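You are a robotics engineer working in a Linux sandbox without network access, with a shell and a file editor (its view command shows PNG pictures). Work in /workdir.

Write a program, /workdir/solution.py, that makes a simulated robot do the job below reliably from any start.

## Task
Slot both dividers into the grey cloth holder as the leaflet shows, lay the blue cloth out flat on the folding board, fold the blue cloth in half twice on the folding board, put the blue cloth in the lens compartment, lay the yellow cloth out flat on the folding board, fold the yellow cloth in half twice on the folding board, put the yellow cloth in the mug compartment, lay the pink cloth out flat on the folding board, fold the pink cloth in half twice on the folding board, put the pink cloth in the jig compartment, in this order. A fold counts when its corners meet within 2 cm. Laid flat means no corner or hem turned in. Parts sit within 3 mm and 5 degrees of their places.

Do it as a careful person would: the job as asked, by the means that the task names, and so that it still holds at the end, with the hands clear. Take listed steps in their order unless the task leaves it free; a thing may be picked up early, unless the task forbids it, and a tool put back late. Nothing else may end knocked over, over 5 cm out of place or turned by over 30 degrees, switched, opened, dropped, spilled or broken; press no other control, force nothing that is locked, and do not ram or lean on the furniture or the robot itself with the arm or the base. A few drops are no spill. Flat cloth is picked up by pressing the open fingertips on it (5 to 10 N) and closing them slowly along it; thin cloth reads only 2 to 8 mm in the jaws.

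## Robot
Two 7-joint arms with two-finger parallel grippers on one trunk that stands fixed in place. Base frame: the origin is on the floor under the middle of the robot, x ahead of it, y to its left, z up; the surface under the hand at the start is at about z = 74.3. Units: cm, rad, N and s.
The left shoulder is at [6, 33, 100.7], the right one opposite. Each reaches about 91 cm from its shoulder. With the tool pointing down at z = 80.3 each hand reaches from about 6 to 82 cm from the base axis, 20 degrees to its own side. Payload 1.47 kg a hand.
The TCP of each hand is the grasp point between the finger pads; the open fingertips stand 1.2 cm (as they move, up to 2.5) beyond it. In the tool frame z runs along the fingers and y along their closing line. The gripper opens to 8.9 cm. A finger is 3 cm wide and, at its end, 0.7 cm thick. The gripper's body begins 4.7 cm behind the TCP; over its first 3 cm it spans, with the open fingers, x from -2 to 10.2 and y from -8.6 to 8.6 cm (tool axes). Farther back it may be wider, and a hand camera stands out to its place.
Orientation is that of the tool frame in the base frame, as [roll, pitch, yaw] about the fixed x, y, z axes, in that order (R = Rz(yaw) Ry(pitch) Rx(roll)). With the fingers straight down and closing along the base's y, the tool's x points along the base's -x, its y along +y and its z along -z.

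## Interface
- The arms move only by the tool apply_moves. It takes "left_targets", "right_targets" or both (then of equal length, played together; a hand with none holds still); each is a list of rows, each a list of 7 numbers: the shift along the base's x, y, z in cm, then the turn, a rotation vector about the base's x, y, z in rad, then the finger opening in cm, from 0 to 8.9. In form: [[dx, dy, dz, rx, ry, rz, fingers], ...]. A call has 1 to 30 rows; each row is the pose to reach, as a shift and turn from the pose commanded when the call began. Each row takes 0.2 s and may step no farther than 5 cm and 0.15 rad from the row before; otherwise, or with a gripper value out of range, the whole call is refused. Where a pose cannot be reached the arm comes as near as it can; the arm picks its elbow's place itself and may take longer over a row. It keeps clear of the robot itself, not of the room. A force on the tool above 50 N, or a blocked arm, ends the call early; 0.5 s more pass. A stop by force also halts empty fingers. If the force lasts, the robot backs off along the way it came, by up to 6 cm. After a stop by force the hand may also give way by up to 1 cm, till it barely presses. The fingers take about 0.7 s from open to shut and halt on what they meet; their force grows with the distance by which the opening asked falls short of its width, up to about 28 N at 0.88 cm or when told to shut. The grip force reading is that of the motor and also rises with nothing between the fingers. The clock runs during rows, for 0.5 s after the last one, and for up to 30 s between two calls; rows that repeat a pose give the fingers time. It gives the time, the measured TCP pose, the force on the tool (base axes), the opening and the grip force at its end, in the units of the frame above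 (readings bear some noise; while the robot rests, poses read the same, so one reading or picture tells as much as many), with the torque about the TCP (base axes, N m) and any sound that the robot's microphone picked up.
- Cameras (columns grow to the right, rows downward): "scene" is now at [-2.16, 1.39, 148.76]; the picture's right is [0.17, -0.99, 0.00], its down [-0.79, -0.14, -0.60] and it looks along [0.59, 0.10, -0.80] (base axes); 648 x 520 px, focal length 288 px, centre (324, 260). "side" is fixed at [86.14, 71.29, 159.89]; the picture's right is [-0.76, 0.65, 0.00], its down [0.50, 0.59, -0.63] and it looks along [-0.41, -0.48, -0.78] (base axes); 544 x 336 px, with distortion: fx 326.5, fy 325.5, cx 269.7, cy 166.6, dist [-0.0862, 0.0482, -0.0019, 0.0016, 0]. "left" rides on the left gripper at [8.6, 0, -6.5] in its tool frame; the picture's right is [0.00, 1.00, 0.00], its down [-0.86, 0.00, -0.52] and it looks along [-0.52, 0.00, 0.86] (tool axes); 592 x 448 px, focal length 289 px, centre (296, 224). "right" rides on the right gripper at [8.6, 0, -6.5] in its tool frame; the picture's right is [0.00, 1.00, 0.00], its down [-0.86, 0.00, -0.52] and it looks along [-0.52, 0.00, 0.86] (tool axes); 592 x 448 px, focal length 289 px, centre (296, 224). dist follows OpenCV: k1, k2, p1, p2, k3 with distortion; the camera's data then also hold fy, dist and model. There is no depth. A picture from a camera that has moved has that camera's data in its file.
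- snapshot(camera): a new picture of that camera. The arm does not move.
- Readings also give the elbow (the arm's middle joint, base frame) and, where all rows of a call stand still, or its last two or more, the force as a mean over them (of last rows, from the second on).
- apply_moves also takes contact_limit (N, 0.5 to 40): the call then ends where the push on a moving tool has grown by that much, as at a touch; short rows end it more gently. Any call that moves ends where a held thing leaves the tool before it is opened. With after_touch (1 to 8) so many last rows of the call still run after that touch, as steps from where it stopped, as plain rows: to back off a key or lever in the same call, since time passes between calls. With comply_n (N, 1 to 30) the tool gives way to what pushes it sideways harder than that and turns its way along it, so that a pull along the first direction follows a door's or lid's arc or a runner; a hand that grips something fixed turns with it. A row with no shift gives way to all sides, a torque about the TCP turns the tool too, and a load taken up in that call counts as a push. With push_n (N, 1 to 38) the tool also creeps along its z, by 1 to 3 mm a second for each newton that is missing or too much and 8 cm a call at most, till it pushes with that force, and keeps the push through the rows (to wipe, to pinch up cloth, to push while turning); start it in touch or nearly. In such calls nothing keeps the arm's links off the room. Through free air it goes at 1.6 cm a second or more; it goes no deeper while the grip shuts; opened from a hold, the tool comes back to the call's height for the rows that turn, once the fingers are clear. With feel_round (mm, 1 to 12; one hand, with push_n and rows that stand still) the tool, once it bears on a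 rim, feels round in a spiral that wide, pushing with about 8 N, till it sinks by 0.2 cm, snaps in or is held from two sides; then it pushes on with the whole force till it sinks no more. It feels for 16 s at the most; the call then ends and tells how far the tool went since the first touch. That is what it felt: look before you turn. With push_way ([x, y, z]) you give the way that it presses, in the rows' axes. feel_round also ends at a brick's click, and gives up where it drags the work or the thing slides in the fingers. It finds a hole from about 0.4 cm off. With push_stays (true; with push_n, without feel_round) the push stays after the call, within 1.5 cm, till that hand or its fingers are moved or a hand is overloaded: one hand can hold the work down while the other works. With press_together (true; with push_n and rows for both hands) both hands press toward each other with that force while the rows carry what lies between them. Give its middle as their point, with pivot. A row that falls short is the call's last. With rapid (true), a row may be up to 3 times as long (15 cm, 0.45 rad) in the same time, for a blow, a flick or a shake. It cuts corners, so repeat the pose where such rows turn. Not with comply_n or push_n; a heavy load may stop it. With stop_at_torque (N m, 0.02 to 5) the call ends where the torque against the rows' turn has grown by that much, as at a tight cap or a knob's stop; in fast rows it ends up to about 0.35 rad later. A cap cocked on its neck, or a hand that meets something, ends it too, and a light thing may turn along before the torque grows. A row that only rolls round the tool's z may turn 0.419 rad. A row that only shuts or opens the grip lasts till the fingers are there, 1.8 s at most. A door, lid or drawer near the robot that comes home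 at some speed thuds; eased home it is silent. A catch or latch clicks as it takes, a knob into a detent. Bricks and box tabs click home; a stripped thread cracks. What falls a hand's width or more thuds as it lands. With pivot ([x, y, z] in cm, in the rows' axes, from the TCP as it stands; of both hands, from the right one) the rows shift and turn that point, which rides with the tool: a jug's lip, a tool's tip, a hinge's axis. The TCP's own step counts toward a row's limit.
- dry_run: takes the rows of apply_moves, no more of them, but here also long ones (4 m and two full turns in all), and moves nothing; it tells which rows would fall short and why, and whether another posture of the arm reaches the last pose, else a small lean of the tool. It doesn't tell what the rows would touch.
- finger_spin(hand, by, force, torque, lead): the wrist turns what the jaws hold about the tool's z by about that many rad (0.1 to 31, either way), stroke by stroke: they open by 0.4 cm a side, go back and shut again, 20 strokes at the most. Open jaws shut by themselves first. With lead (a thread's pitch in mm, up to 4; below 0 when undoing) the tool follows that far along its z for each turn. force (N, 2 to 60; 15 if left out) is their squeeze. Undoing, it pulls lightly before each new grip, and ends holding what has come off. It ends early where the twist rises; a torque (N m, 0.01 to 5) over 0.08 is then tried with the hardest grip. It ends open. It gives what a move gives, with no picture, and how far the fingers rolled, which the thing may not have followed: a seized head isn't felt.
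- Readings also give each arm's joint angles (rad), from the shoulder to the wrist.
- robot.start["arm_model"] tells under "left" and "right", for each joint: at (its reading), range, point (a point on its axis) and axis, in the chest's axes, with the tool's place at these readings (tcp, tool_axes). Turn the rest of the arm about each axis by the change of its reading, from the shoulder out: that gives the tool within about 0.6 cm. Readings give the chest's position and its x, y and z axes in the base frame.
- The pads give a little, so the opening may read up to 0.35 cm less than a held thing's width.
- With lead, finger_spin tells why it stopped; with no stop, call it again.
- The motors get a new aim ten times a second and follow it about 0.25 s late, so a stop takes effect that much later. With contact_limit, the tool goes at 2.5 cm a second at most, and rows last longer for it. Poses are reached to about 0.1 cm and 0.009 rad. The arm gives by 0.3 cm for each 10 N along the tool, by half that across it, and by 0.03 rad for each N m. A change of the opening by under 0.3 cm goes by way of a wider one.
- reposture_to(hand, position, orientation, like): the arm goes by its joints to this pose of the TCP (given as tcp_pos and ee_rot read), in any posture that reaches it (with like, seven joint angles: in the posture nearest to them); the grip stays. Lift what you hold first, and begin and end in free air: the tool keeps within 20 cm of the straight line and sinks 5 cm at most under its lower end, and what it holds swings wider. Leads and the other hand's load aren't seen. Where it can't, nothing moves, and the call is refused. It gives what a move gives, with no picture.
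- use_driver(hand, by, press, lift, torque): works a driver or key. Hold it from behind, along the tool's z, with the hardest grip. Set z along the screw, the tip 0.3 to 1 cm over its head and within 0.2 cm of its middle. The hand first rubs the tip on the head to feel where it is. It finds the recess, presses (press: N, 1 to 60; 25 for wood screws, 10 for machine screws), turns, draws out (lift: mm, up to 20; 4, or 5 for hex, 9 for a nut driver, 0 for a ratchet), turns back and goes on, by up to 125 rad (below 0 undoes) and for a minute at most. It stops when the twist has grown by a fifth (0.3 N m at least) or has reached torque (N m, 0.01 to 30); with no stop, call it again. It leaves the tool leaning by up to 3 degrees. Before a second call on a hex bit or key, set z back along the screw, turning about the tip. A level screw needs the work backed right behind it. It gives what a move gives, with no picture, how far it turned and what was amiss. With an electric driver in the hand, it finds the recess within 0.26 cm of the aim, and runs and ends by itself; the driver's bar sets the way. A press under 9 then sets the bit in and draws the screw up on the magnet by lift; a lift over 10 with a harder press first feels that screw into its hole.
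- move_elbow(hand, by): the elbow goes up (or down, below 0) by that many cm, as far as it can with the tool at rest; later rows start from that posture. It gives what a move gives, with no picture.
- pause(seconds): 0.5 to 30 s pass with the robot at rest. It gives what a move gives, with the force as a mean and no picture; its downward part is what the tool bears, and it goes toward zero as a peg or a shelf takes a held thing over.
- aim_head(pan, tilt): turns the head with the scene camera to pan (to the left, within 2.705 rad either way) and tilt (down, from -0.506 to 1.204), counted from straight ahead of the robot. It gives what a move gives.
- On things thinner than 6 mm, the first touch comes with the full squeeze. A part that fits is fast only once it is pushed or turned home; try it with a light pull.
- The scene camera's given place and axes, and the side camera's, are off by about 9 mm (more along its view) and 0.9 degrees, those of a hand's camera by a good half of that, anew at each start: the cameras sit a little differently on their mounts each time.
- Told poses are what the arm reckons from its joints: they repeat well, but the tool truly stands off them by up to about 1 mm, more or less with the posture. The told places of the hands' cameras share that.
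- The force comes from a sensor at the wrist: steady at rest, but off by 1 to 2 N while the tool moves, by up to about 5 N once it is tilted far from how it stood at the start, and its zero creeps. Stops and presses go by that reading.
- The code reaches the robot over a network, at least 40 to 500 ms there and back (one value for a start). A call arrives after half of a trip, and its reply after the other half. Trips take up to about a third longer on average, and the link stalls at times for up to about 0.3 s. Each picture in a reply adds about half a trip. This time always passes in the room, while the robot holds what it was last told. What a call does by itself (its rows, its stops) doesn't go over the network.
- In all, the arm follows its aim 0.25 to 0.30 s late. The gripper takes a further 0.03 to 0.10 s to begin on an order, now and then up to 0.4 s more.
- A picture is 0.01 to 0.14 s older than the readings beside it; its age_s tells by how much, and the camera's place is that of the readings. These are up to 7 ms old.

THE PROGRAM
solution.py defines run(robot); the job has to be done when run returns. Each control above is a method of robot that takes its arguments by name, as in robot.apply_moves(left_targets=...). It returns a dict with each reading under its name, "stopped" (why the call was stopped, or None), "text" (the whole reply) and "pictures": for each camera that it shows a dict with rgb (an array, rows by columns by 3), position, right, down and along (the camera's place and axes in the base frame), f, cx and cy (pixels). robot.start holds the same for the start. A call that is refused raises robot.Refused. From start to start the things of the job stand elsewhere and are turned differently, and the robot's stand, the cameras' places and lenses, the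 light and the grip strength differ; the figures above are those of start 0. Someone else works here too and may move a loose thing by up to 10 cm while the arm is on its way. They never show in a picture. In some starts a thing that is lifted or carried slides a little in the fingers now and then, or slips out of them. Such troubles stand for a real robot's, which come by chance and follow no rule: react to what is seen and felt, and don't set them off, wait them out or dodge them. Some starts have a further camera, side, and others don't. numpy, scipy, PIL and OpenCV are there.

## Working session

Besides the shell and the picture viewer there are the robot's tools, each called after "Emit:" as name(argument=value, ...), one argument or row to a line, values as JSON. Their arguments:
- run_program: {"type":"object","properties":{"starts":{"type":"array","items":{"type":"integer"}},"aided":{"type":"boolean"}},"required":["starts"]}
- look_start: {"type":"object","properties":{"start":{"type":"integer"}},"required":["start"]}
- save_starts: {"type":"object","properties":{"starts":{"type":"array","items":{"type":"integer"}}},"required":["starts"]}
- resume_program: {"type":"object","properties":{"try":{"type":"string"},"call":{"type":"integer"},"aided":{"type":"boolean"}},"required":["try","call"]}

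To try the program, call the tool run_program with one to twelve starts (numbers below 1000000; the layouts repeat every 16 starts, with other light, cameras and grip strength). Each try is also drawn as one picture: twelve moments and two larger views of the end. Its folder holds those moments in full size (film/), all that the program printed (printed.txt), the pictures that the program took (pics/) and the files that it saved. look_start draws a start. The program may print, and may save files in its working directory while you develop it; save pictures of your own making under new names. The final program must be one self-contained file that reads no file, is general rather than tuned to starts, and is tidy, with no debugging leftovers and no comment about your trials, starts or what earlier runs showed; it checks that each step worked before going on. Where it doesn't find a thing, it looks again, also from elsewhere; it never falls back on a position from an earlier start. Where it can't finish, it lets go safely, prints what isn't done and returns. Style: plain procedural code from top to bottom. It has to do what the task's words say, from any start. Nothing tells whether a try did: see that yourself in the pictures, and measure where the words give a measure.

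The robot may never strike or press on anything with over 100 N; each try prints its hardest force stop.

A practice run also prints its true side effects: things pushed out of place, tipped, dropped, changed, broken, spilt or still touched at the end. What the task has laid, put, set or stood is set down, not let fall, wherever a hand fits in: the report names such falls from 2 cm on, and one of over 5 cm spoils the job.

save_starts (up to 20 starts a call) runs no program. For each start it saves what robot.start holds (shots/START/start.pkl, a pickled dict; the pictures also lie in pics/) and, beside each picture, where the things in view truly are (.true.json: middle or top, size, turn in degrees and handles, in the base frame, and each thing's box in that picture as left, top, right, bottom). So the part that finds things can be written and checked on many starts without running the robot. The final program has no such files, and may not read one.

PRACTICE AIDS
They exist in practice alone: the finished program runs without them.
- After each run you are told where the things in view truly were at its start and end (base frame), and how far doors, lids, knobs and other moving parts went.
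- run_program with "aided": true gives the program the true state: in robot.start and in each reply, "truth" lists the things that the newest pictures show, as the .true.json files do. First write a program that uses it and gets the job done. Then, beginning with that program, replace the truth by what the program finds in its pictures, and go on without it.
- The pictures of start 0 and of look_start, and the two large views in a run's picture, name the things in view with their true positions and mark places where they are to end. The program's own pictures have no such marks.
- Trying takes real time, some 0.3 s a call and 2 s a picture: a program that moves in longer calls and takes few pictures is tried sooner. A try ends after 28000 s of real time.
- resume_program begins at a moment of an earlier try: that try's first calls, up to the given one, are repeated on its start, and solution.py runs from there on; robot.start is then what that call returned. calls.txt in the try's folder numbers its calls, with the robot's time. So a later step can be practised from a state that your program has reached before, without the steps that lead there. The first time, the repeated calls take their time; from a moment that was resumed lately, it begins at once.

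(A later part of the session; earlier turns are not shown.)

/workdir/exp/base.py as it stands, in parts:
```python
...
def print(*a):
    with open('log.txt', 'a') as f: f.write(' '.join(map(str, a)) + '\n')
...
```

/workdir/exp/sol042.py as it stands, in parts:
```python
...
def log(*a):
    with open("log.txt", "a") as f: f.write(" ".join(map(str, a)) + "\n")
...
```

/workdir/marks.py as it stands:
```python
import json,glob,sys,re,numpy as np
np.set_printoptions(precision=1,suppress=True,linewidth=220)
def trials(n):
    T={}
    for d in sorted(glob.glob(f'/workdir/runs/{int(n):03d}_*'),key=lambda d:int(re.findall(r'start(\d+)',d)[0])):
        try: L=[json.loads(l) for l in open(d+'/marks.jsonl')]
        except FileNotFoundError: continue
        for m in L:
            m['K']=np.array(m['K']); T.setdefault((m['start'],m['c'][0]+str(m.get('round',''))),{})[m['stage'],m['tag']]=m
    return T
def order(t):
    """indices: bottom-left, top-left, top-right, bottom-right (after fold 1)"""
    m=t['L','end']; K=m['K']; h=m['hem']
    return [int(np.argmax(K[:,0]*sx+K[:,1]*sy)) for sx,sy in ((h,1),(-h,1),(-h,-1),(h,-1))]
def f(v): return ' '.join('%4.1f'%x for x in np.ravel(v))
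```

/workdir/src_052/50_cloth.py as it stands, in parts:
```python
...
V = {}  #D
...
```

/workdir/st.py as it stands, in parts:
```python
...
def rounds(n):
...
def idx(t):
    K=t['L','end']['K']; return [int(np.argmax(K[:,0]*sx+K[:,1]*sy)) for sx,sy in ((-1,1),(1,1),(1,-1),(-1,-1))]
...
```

View /workdir/view/a.png

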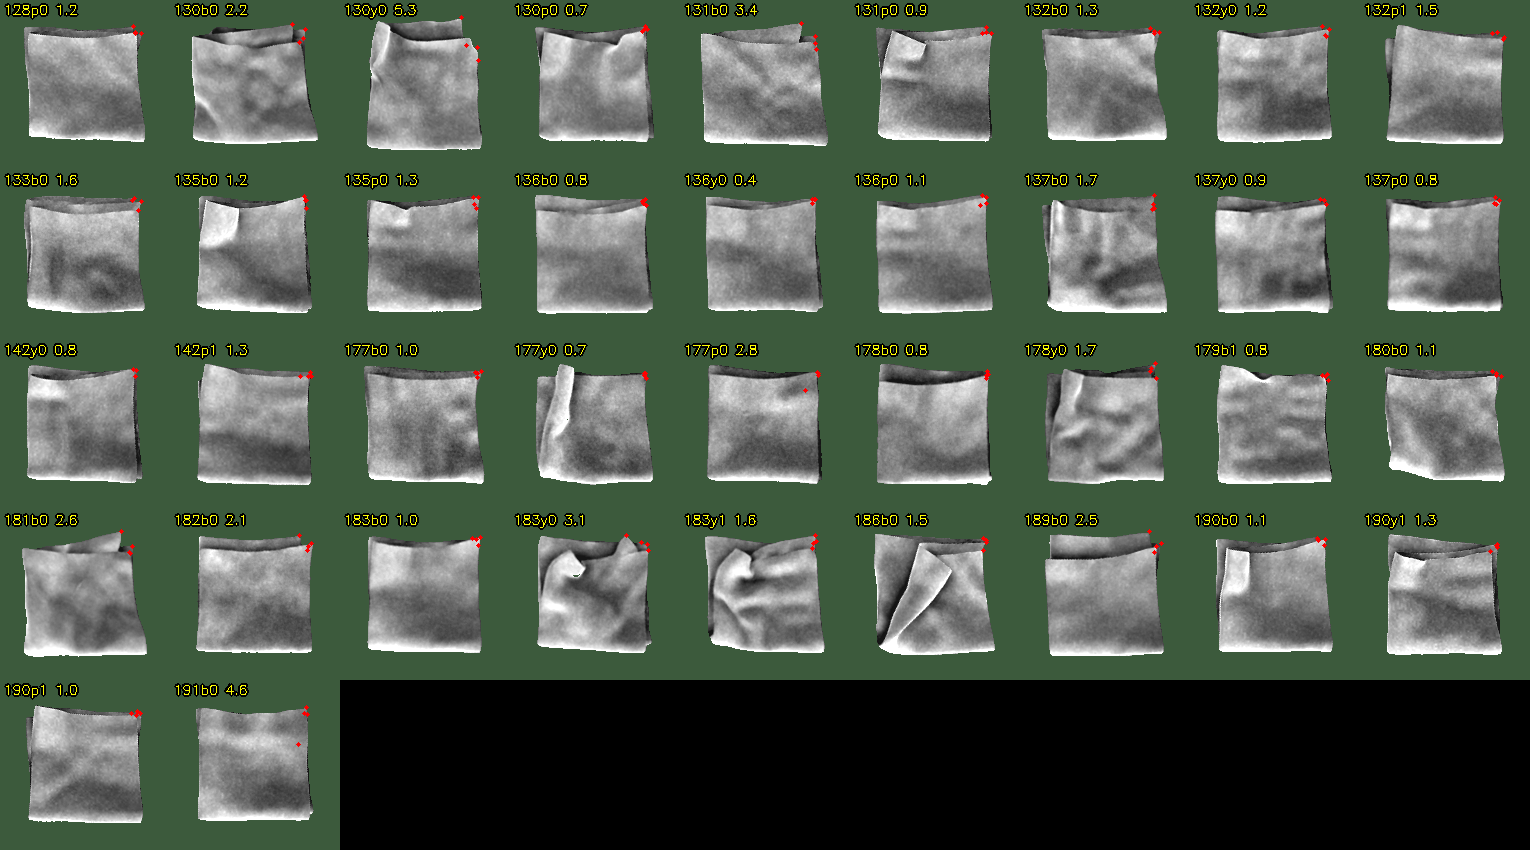

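```bash
cd /workdir && grep -A14 "photo p042" runs/052_start204/log.txt | cut -c1-200; python3 - <<'EOF'
import json
for m in map(json.loads,open('/workdir/runs/052_start204/marks.jsonl')):
    if m['c']=='yellow' and 42<=m['pic']<=52: print(m['pic'],m['tag'],m['K'],m['hands']['left'],m['V'].get('stroke') if m['tag']=='wipe' else '')
EOF
```

```text
  #223 photo p042 left L yellow
  #224 [set_down>hover] t=546.0 | r [48.97, 4.32, 84.28, 0.53, 0.0, -0.0] F=[0.3, 0.1, 0.3] o=0.0 g=21.5 | l [42.55, 15.55, 84.31, 0.52, 0.0, -0.0] F=[-0.6, -0.4, -1.1] o=0.0 g=23.2
  #225 [stroke>set_down] t=547.4 | r [48.97, 4.31, 76.71, 0.53, -0.0, -0.0] F=[0.1, 0.0, 0.6] o=0.0 g=21.5 | l [42.5, 15.57, 76.8, 0.52, -0.0, -0.0] F=[-0.3, -0.1, -0.5] o=0.0 g=22.7
  #226 [set_down>touch_down] t=549.9 | r [48.93, 4.32, 74.45, 0.53, 0.0, -0.0] F=[0.1, -0.1, 1.4] o=0.0 g=21.5 TOUCH
  #227 [set_down>touch_down] t=552.5 | l [42.6, 15.54, 74.59, 0.52, 0.0, -0.0] F=[-0.2, 0.0, 0.3] o=0.0 g=23.1 TOUCH
  #228 [pin_down>set_fingers] t=554.0 | r [49.11, 4.49, 74.39, 0.53, 0.01, -0.0] F=[-1.8, -1.7, 9.9] o=0.0 g=22.0
  #229 [lay_out>stroke] t=560.4 | l [35.35, 28.16, 74.57, 0.51, 0.02, -0.02] F=[6.9, -16.2, 2.0] o=0.0 g=22.5
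  #230 [clear_cloth>rise] t=562.1 | l [35.24, 28.2, 79.06, 0.51, 0.02, -0.02] F=[7.2, -17.4, -0.9] o=0.0 g=22.1 | r [48.03, 5.85, 78.73, 0.54, -0.01, 0.02] F=[-7.5, 17.9, 0.4] o=0.0 g=21.8
  #231 [clear_cloth>rise] t=563.5 | l [35.19, 28.2, 85.12, 0.51, 0.02, -0.02] F=[7.0, -18.0, -1.0] o=0.0 g=22.1 | r [47.94, 5.8, 85.1, 0.54, -0.01, 0.02] F=[-8.1, 18.4, -0.1] o=0.0 g=21.2
  #232 [find_cloth>park] t=566.1 | r [48.0, -24.2, 104.11, 0.24, 0.0, -0.02] F=[0.3, -0.5, 0.3] o=8.89 g=0.0
  #233 [find_cloth>look_at] t=569.1 | l [44.84, 16.15, 108.94, -0.4, 0.3, -0.11] F=[-1.2, 0.2, 0.0] o=8.89 g=0.0
  #234 photo p043 left L yellow
  #235 [find_cloth>look_at] t=572.1 | l [31.02, 30.57, 115.22, -0.1, 0.33, -0.03] F=[-1.3, 0.4, -0.4] o=8.89 g=0.1
  #236 photo p044 left L yellow
  #237 [grab>hover] t=575.8 | l [31.91, 27.27, 83.99, -1.21, 0.0, -0.0] F=[-0.4, 0.5, -0.9] o=3.95 g=0.0
42 wipe [[-7.64, -12.39, 0.22], [-0.34, -13.49, 0.22], [8.46, 11.11, 0.12], [-10.64, 5.61, 0.32]] [-4.85, 2.09, 34.93, 8.89] [[-1.0, -9.1], [-7.5, 2.2], [-15.3, 15.6]]
42 stroked [[-10.94, 0.21, 0.22], [-1.04, -9.59, 0.82], [1.96, 13.41, 0.12], [-17.14, 17.81, -0.18]] [-14.68, 14.76, 0.3, 0.0] 
44 fetch [[-16.64, 6.11, 0.02], [-9.94, 16.71, 0.32], [-8.24, 16.21, -0.18], [-16.04, 21.61, -0.18]] [-19.02, 17.17, 40.95, 8.89] 
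46 fetch [[-16.64, 6.01, 0.02], [-9.24, 17.51, 0.32], [-8.04, 16.91, -0.18], [-16.24, 21.71, -0.18]] [-18.97, 17.12, 40.96, 8.89] 
48 fetch [[-17.24, 5.81, -0.08], [-9.54, 17.11, 0.32], [-8.54, 16.61, -0.18], [-16.64, 21.51, -0.18]] [-19.21, 16.93, 40.92, 8.89] 
50 fetch [[-18.44, 4.51, 0.02], [-10.24, 15.81, 0.42], [-8.74, 16.21, -0.18], [-17.04, 20.71, -0.18]] [-19.62, 15.97, 40.93, 8.89] 
52 turn0.6 [[-19.74, 3.31, -0.58], [-11.24, 14.71, 0.22], [-8.84, 16.21, -0.18], [-17.84, 19.61, -0.18]] [-20.15, 15.05, 40.92, 8.89] 
```

```bash
cd /workdir && grep -A22 "photo p044" runs/052_start204/log.txt | cut -c1-150 | head -12; cat > fx.py <<'EOF'
import re,glob,sys,collections,numpy as np
C=collections.defaultdict(list)
for n in sys.argv[1].split(','):
  for f in sorted(glob.glob(f'/workdir/runs/{int(n):03d}_*/log.txt')):
    for l in open(f):
        m=re.match(r'\s+#(\d+) \[(.*?)\]',l)
        if not m: continue
        F=max(np.linalg.norm(eval(x)) for x in re.findall(r'F=(\[.*?\])',l))
        C[m[2]].append((F,f.split('start')[1].split('/')[0]+'#'+m[1]))
for k,v in C.items():
    v.sort(reverse=True)
    if v[0][0]>float(sys.argv[2]): print(k,len(v),'med %.0f'%np.median([a for a,_ in v]),' '.join('%.0f:%s'%x for x in v[:4]))
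EOF
python3 fx.py 51,52 14
```

```text
  #236 photo p044 left L yellow
  #237 [grab>hover] t=575.8 | l [31.91, 27.27, 83.99, -1.21, 0.0, -0.0] F=[-0.4, 0.5, -0.9] o=3.95 g=0.0
  #238 [grab>pinch] t=577.1 | l [31.94, 27.17, 78.53, -1.2, -0.0, -0.0] F=[-0.6, -0.1, -0.5] o=3.95 g=0.0
  #239 [pinch>touch_down] t=580.4 | l [32.02, 27.17, 74.68, -1.21, 0.0, -0.0] F=[-0.6, 0.4, 2.1] o=3.95 g=0.2 TOUCH
  #240 [pinch>work_fingers] t=589.9 | l [32.06, 27.15, 74.41, -1.21, 0.0, 0.0] F=[-0.8, 0.0, 5.9] o=0.0 g=22.8
  #241 [let_cloth_go>rise] t=591.0 | l [31.98, 27.17, 74.82, -1.2, 0.0, 0.0] F=[-0.4, 0.1, -0.7] o=0.0 g=22.6
  #242 [grab>let_cloth_go] t=593.2 | l [31.99, 27.18, 74.83, -1.2, 0.0, 0.0] F=[-0.8, 0.2, -0.6] o=4.48 g=0.0
  #243 [clear_cloth>rise] t=594.7 | l [31.93, 27.2, 79.28, -1.2, 0.0, 0.0] F=[-0.7, 0.2, -0.8] o=4.48 g=0.1
  #244 [clear_cloth>rise] t=596.0 | l [31.9, 27.14, 85.33, -1.2, 0.01, 0.0] F=[-0.9, 0.2, -1.1] o=4.48 g=0.1
  #245 [find_cloth>look_at] t=598.8 | l [45.31, 15.51, 109.26, -0.42, 0.29, -0.14] F=[-1.7, 0.5, -0.1] o=8.89 g=0.1
  #246 photo p045 left L yellow
  #247 [find_cloth>look_at] t=601.8 | l [31.07, 30.51, 115.23, -0.1, 0.33, -0.03] F=[-1.5, 0.2, -0.3] o=8.89 g=0.1
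pinch>work_fingers 548 med 6 16:196#42 8:177#181 8:192#522 8:199#558
clear_cloth>rise 1656 med 1 33:204#422 32:204#421 20:204#231 19:204#230
pin_down>set_fingers 412 med 10 14:200#489 14:200#546 13:200#524 13:205#382
lay_out>stroke 189 med 3 31:204#420 19:194#213 18:204#229 9:193#670
```

```bash
cd /workdir && cat > d26.py <<'EOF'
from st import *
R=[]
for n in sys.argv[1].split(','):
  for name,L,t in rounds(n):
    if ('F1','open') not in t or ('F1','servo2') not in t: continue
    i=idx(t); V=t['F1','servo2']['V']; sk=V['seen_left'][0]-V['seen_right'][0]; V1=t['F1','servo']['V']; sk1=V1['seen_left'][0]-V1['seen_right'][0]
    first=[m for m in L if m['stage']=='F1' and m['tag'] in('match','end')][0]
    K0=t['L','end']['K'][i]; S=t['F1','servo2']['K'][i]; O=t['F1','open']['K'][i]; E=first['K'][i]; H=t['F1','open']['hands']
    lo=lambda K:K[0,0]-K[3,0]; hi=lambda K:K[1,0]-K[2,0]
    R.append((sk,'%s %s flat lo %4.1f hi %4.1f shear %4.1f| seen %4.1f %4.1f true %4.1f | hands %4.1f | open lo %4.1f hi %4.1f | end lo %4.1f hi %4.1f  err %4.1f mean %4.1f'%(n,name,lo(K0),hi(K0),(K0[1,1]+K0[2,1]-K0[0,1]-K0[3,1])/2,sk1,sk,lo(S),H['left'][0]-H['right'][0],lo(O),hi(O),lo(E),hi(E),hi(E)-lo(E),(E[1,0]+E[2,0]-E[0,0]-E[3,0])/2),hi(E)-lo(E)))
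for _,s,e in sorted(R):
    if s[:2]==sys.argv[1][:2] or abs(_)>1.2: print(s)
x,y=np.array([(r[0],r[2]) for r in R]).T; p=np.polyfit(x,y,1); print(len(x),p.round(2).tolist(),y.std(),(y-np.polyval(p,x)).std())
EOF
python3 d26.py 52,51,48
```

```text
Traceback (most recent call last):
  File "/workdir/d26.py", line 7, in <module>
    first=[m for m in L if m['stage']=='F1' and m['tag'] in('match','end')][0]
          ~~~~~~~~~~~~~~~~~~~~~~~~~~~~~~~~~~~~~~~~~~~~~~~~~~~~~~~~~~~~~~~~~^^^
IndexError: list index out of range
```

```bash
cd /workdir && wc -l src/* && cat src/00_head.py src/10_motion.py
```

```text
  116 src/00_head.py
  130 src/10_motion.py
   89 src/20_camera.py
  222 src/30_survey.py
  323 src/40_dividers.py
  181 src/45_outline.py
  534 src/50_cloth.py
  292 src/60_fold.py
   43 src/99_run.py
 1930 total
"""Slot two dividers into the cloth holder, then lay out, fold and stow three cloths.

A hand pose is the vector (x, y, z, yaw, lean x, lean y, opening): the place of the shut
fingertips, the direction in which the hand camera stands out, the angle by which the
fingers point away from straight down, and the finger opening. Units are cm, rad and N.
"""
import contextlib
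import itertools

import cv2
import numpy as np
from scipy.ndimage import gaussian_filter1d, maximum_filter1d
from scipy.optimize import least_squares
from scipy.spatial.transform import Rotation

# The robot.
HANDS = ("left", "right")
SIDE = {"left": 1, "right": -1}
OTHER = {"left": "right", "right": "left"}
TIP = 2.45              # shut fingertips beyond the TCP
WIDE = 8.9              # full finger opening
FINGER = 3.0            # width of a finger
FINGER_LINK = 5.5       # the fingers swing on links this long, and so draw back as they open
HAND_LENGTH = 27.15     # fingertips to wrist, along the tool
WRIST_OFFSET = 7.6      # tool axis to wrist
ARM_LENGTH = 64.9       # shoulder to wrist, stretched
HANDS_APART = 13.0      # least distance between the shut hands
PLATFORM = 16.1         # front edge of the plate that the arms stand on
DOWN = [0, 0, -1]
UP = np.array([0, 0, 1])
CAMERA_AT = np.array([8.6, 0.0, -6.5 - TIP])    # from the fingertips, in tool axes

# The things.
WORK_LEVEL = 74.3       # rough height of the work surface, till it has been touched
BOARD = 32.0
BOARD_THICK = 0.3
CLOTH = 26.0
GRID = 13.23            # spacing of the white lines on the folding board
HOLDER = 34.2
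HOLDER_FLOOR = 0.1      # above the top of the board
DIVIDER_LENGTH = 33.8
DIVIDER_THICK = 0.4
DIVIDER_HEIGHT = 4.5
BITE = 4.7              # from a cloth's edge to the inner finger, for a pinch
INSET = 1.6             # from the other edge to the middle of the fingers
HANG = 23.0             # of a cloth, below the fingers that hold its hem
SCOOP_ROLL = 0.62       # of the hand that grips a cloth at the table's edge
SCOOP_DEPTH = {2: 2.7, 4: 3.2}      # from the cloth's edge to those fingertips, by its layers
CREEP = 0.6             # of the inner layers towards the open end, as a strip is folded
FLAP = 0.4              # how much farther than that the edge falls when it is turned over and let go
DIP = 0.11              # tilt at which a divider's first end goes into its slot
SLOTS = {"green": np.pi / 2, "orange": 0.0}     # in the leaflet's order, as yaw in the holder
NOTCH = {"green": 1, "orange": -1}              # up or down
SEARCH_PLACES = [(0, 0, 0), (0, 32, 0), (20, 32, 0), (0, 55, 0), (0, -37, 0), (20, 0, 0)]       # round the board
LABELS = {"blue": (-8.6, 8.6, 0), "yellow": (-8.6, -8.6, 0), "pink": (8.6, 8.6, 0)}
HUES = {"blue": (214, 22), "yellow": (46, 15), "pink": (350, 22), "green": (137, 28), "orange": (21, 10)}
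TINTS = {"blue": (-1, 0, 1), "yellow": (0.4, 0.6, -1.2), "pink": (1, -1.5, 0.5)}      # weights of red, green, blue


class Unfinished(Exception):
    """A step of the job could not be completed."""


# ---------------------------------------------------------------- geometry

def unit(v):
    return np.asarray(v, float) / max(np.linalg.norm(v), 1e-9)


def heading(angle):
    return np.array([np.cos(angle), np.sin(angle)])


def bearing(v):
    return np.arctan2(v[1], v[0])


def wrapped(angle, near=0.0, period=2 * np.pi):
    return near + (angle - near + period / 2) % period - period / 2


def from_frame(frame, points):
    """Base coordinates of points given in a level frame (x, y, z, yaw)."""
    return Rotation.from_euler("z", frame[3]).apply(np.array(points, float)) + frame[:3]


def into_frame(frame, points):
    return Rotation.from_euler("z", -frame[3]).apply(np.array(points, float) - frame[:3])


def pose(xy, z, yaw, lean=(0.0, 0.0), opening=0.0):
    return np.array([xy[0], xy[1], z, yaw, lean[0], lean[1], opening], float)


def changed(q, xy=None, z=None, yaw=None, lean=None, opening=None, by=None):
    q = np.array(q, float)
    for where, value in ((slice(0, 2), xy), (2, z), (3, yaw), (slice(4, 6), lean), (6, opening)):
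        if value is not None:
            q[where] = value
    if by is not None:
        q[:len(by)] += by
    return q


def tool_axes(q):
    turn = Rotation.from_rotvec([q[5], -q[4], 0]) * Rotation.from_euler("z", q[3])
    return turn.as_matrix() * [1, -1, -1]


def pose_of(tip, axes, near_yaw, opening):
    down = axes[:, 2]
    lean = unit(down[:2]) * np.arctan2(np.hypot(*down[:2]), -down[2])
    out = Rotation.from_rotvec([-lean[1], lean[0], 0]).apply(axes[:, 0].copy())
    return pose(tip, tip[2], wrapped(bearing(out), near_yaw), lean, opening)


def swung(q, pivot, turn):
    """A pose, turned about a point by a rotation vector."""
    rotation = Rotation.from_rotvec(turn)
    return pose_of(pivot + rotation.apply(q[:3] - pivot), rotation.as_matrix() @ tool_axes(q), q[3] + turn[2], q[6])


def drawn_back(opening):
    """How much shorter the fingers are at an opening than at their longest."""
    return FINGER_LINK - np.sqrt(FINGER_LINK ** 2 - (opening / 2 - 0.9) ** 2)


# ---------------------------------------------------------------- moving

def connect(robot):
    """The record of all that is known of the robot and the things."""
    start = robot.start
    job = {"robot": robot, "pose": {}, "aim": {}, "shoulder": {}, "mount": {}, "slotted": 0}
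    job["opening"] = {h: min(start[h + "_opening"], WIDE) for h in HANDS}
    for hand in HANDS:
        joint = np.array(start["arm_model"][hand]["point"][0])
        job["shoulder"][hand] = start["chest position"] + joint @ np.array(start["chest axes"])
    take_readings(job, start)
    return job


def take_readings(job, reply):
    job["reply"] = reply
    for hand in HANDS:
        axes = Rotation.from_euler("xyz", reply[hand + "_ee_rot"]).as_matrix()
        tip = reply[hand + "_tcp_pos"] + TIP * axes[:, 2]
        near = azimuth(job, hand, tip) + SIDE[hand] * reply[hand + "_joint angles"][6]
        job["pose"][hand] = pose_of(tip, axes, near, job["opening"][hand])
    return reply


def azimuth(job, hand, point):
    """Direction from the shoulder to a point: the yaw at which the wrist is in mid range."""
    return bearing(np.asarray(point)[:2] - job["shoulder"][hand][:2])


def stretch(job, hand, q):
    """Distance from the shoulder to the wrist at a pose."""
    down = tool_axes(q)[:, 2]
    span = q[:3] - HAND_LENGTH * down - job["shoulder"][hand]
    along = span @ down
    return np.hypot(along, np.linalg.norm(span - along * down) - WRIST_OFFSET)


def within_reach(job, hand, q):
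    """The pose, leaning no more than the arm needs to get there."""
    q = np.array(q, float)
    for _ in range(25):
        if stretch(job, hand, q) < ARM_LENGTH - 2.5:
            break
        q[4:6] += 0.03 * heading(azimuth(job, hand, q))
    return q


def fell_short(reply):
    return bool(reply["stopped"]) or "out of reach" in reply["text"]


def send(job, rows, **options):
    for hand in rows:
        job["opening"][hand] = rows[hand][-1][6]
        job["aim"].pop(hand, None)
    targets = {h + "_targets": np.array(rows[h], float).tolist() for h in rows}
    return take_readings(job, job["robot"].apply_moves(**targets, **options))


def row_between(start, end):
    first, last = tool_axes(start), tool_axes(end)
    shift = end[:3] - start[:3] - TIP * (last - first)[:, 2]
    return [*shift, *Rotation.from_matrix(last @ first.T).as_rotvec(), np.clip(end[6], 0, WIDE)]


def commanded(job, hand):
    """The pose that the hand was last told to take, as far as that is known."""
    return job["aim"].get(hand, job["pose"][hand])


def move(job, ways, step=4.3, turn=0.13, hold=0, **options):
    """Take each hand through its poses, in time with the other. True if it got to the end."""
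    ways = {h: np.vstack([commanded(job, h), way]) for h, way in ways.items()}
    legs = np.diff(np.array(list(ways.values())), axis=1)
    counts = np.maximum(np.linalg.norm(legs[..., :3], axis=2) / step,
                        np.linalg.norm(legs[..., 3:6], axis=2) / turn).max(axis=0)
    times = [i + k / n for i, n in enumerate(counts.astype(int) + 1) for k in range(1, n + 1)]
    times += times[-1:] * hold
    for part in np.array_split(times, (len(times) + 29) // 30):
        poses = {h: np.transpose([np.interp(part, range(len(way)), c) for c in way.T]) for h, way in ways.items()}
        rows = {h: [row_between(commanded(job, h), q) for q in poses[h]] for h in ways}
        if fell_short(send(job, rows, **options)):
            return False
        for hand in ways:
            lag = job["pose"][hand] - poses[hand][-1]
            if np.abs(lag[:3]).max() < 0.25 and np.abs(lag[3:6]).max() < 0.025:
                job["aim"][hand] = poses[hand][-1] + 0.4 * lag
    return True


def set_fingers(job, hands, opening, rows=1, **options):
    """Open or shut the fingers evenly over some rows, with the arms at rest."""
    steps = {h: np.linspace(job["opening"][h], opening, rows + 1)[1:] for h in hands}
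    return send(job, {h: [[0] * 6 + [w] for w in steps[h]] for h in hands}, **options)


def touch_down(job, hand, lowest, force=3.0, step=0.25):
    """Lower the hand till it meets something. The fingertips' height then, or None."""
    if move(job, {hand: changed(commanded(job, hand), z=lowest)}, step=step, contact_limit=force):
        return None
    return job["pose"][hand][2]


def rise(job, hands, z, **options):
    move(job, {h: changed(commanded(job, h), z=max(z, job["pose"][h][2])) for h in hands}, **options)


def untwist(job, hand):
    """Bring an arm that has wound itself up back to its plain posture, with the hand where it is."""
    joints, ahead = job["reply"][hand + "_joint angles"], azimuth(job, hand, job["pose"][hand])
    if max(abs(joints[0] - ahead), abs(joints[2]), abs(joints[4])) > 1.2:
        like = [ahead, 0, 0, joints[3], 0, abs(joints[5]), SIDE[hand] * (job["pose"][hand][3] - ahead)]
        with contextlib.suppress(job["robot"].Refused):
            take_readings(job, job["robot"].reposture_to(
                hand=hand, position=job["reply"][hand + "_tcp_pos"], orientation=job["reply"][hand + "_ee_rot"],
                like=[float(angle) for angle in like]))
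            job["aim"].pop(hand, None)
```

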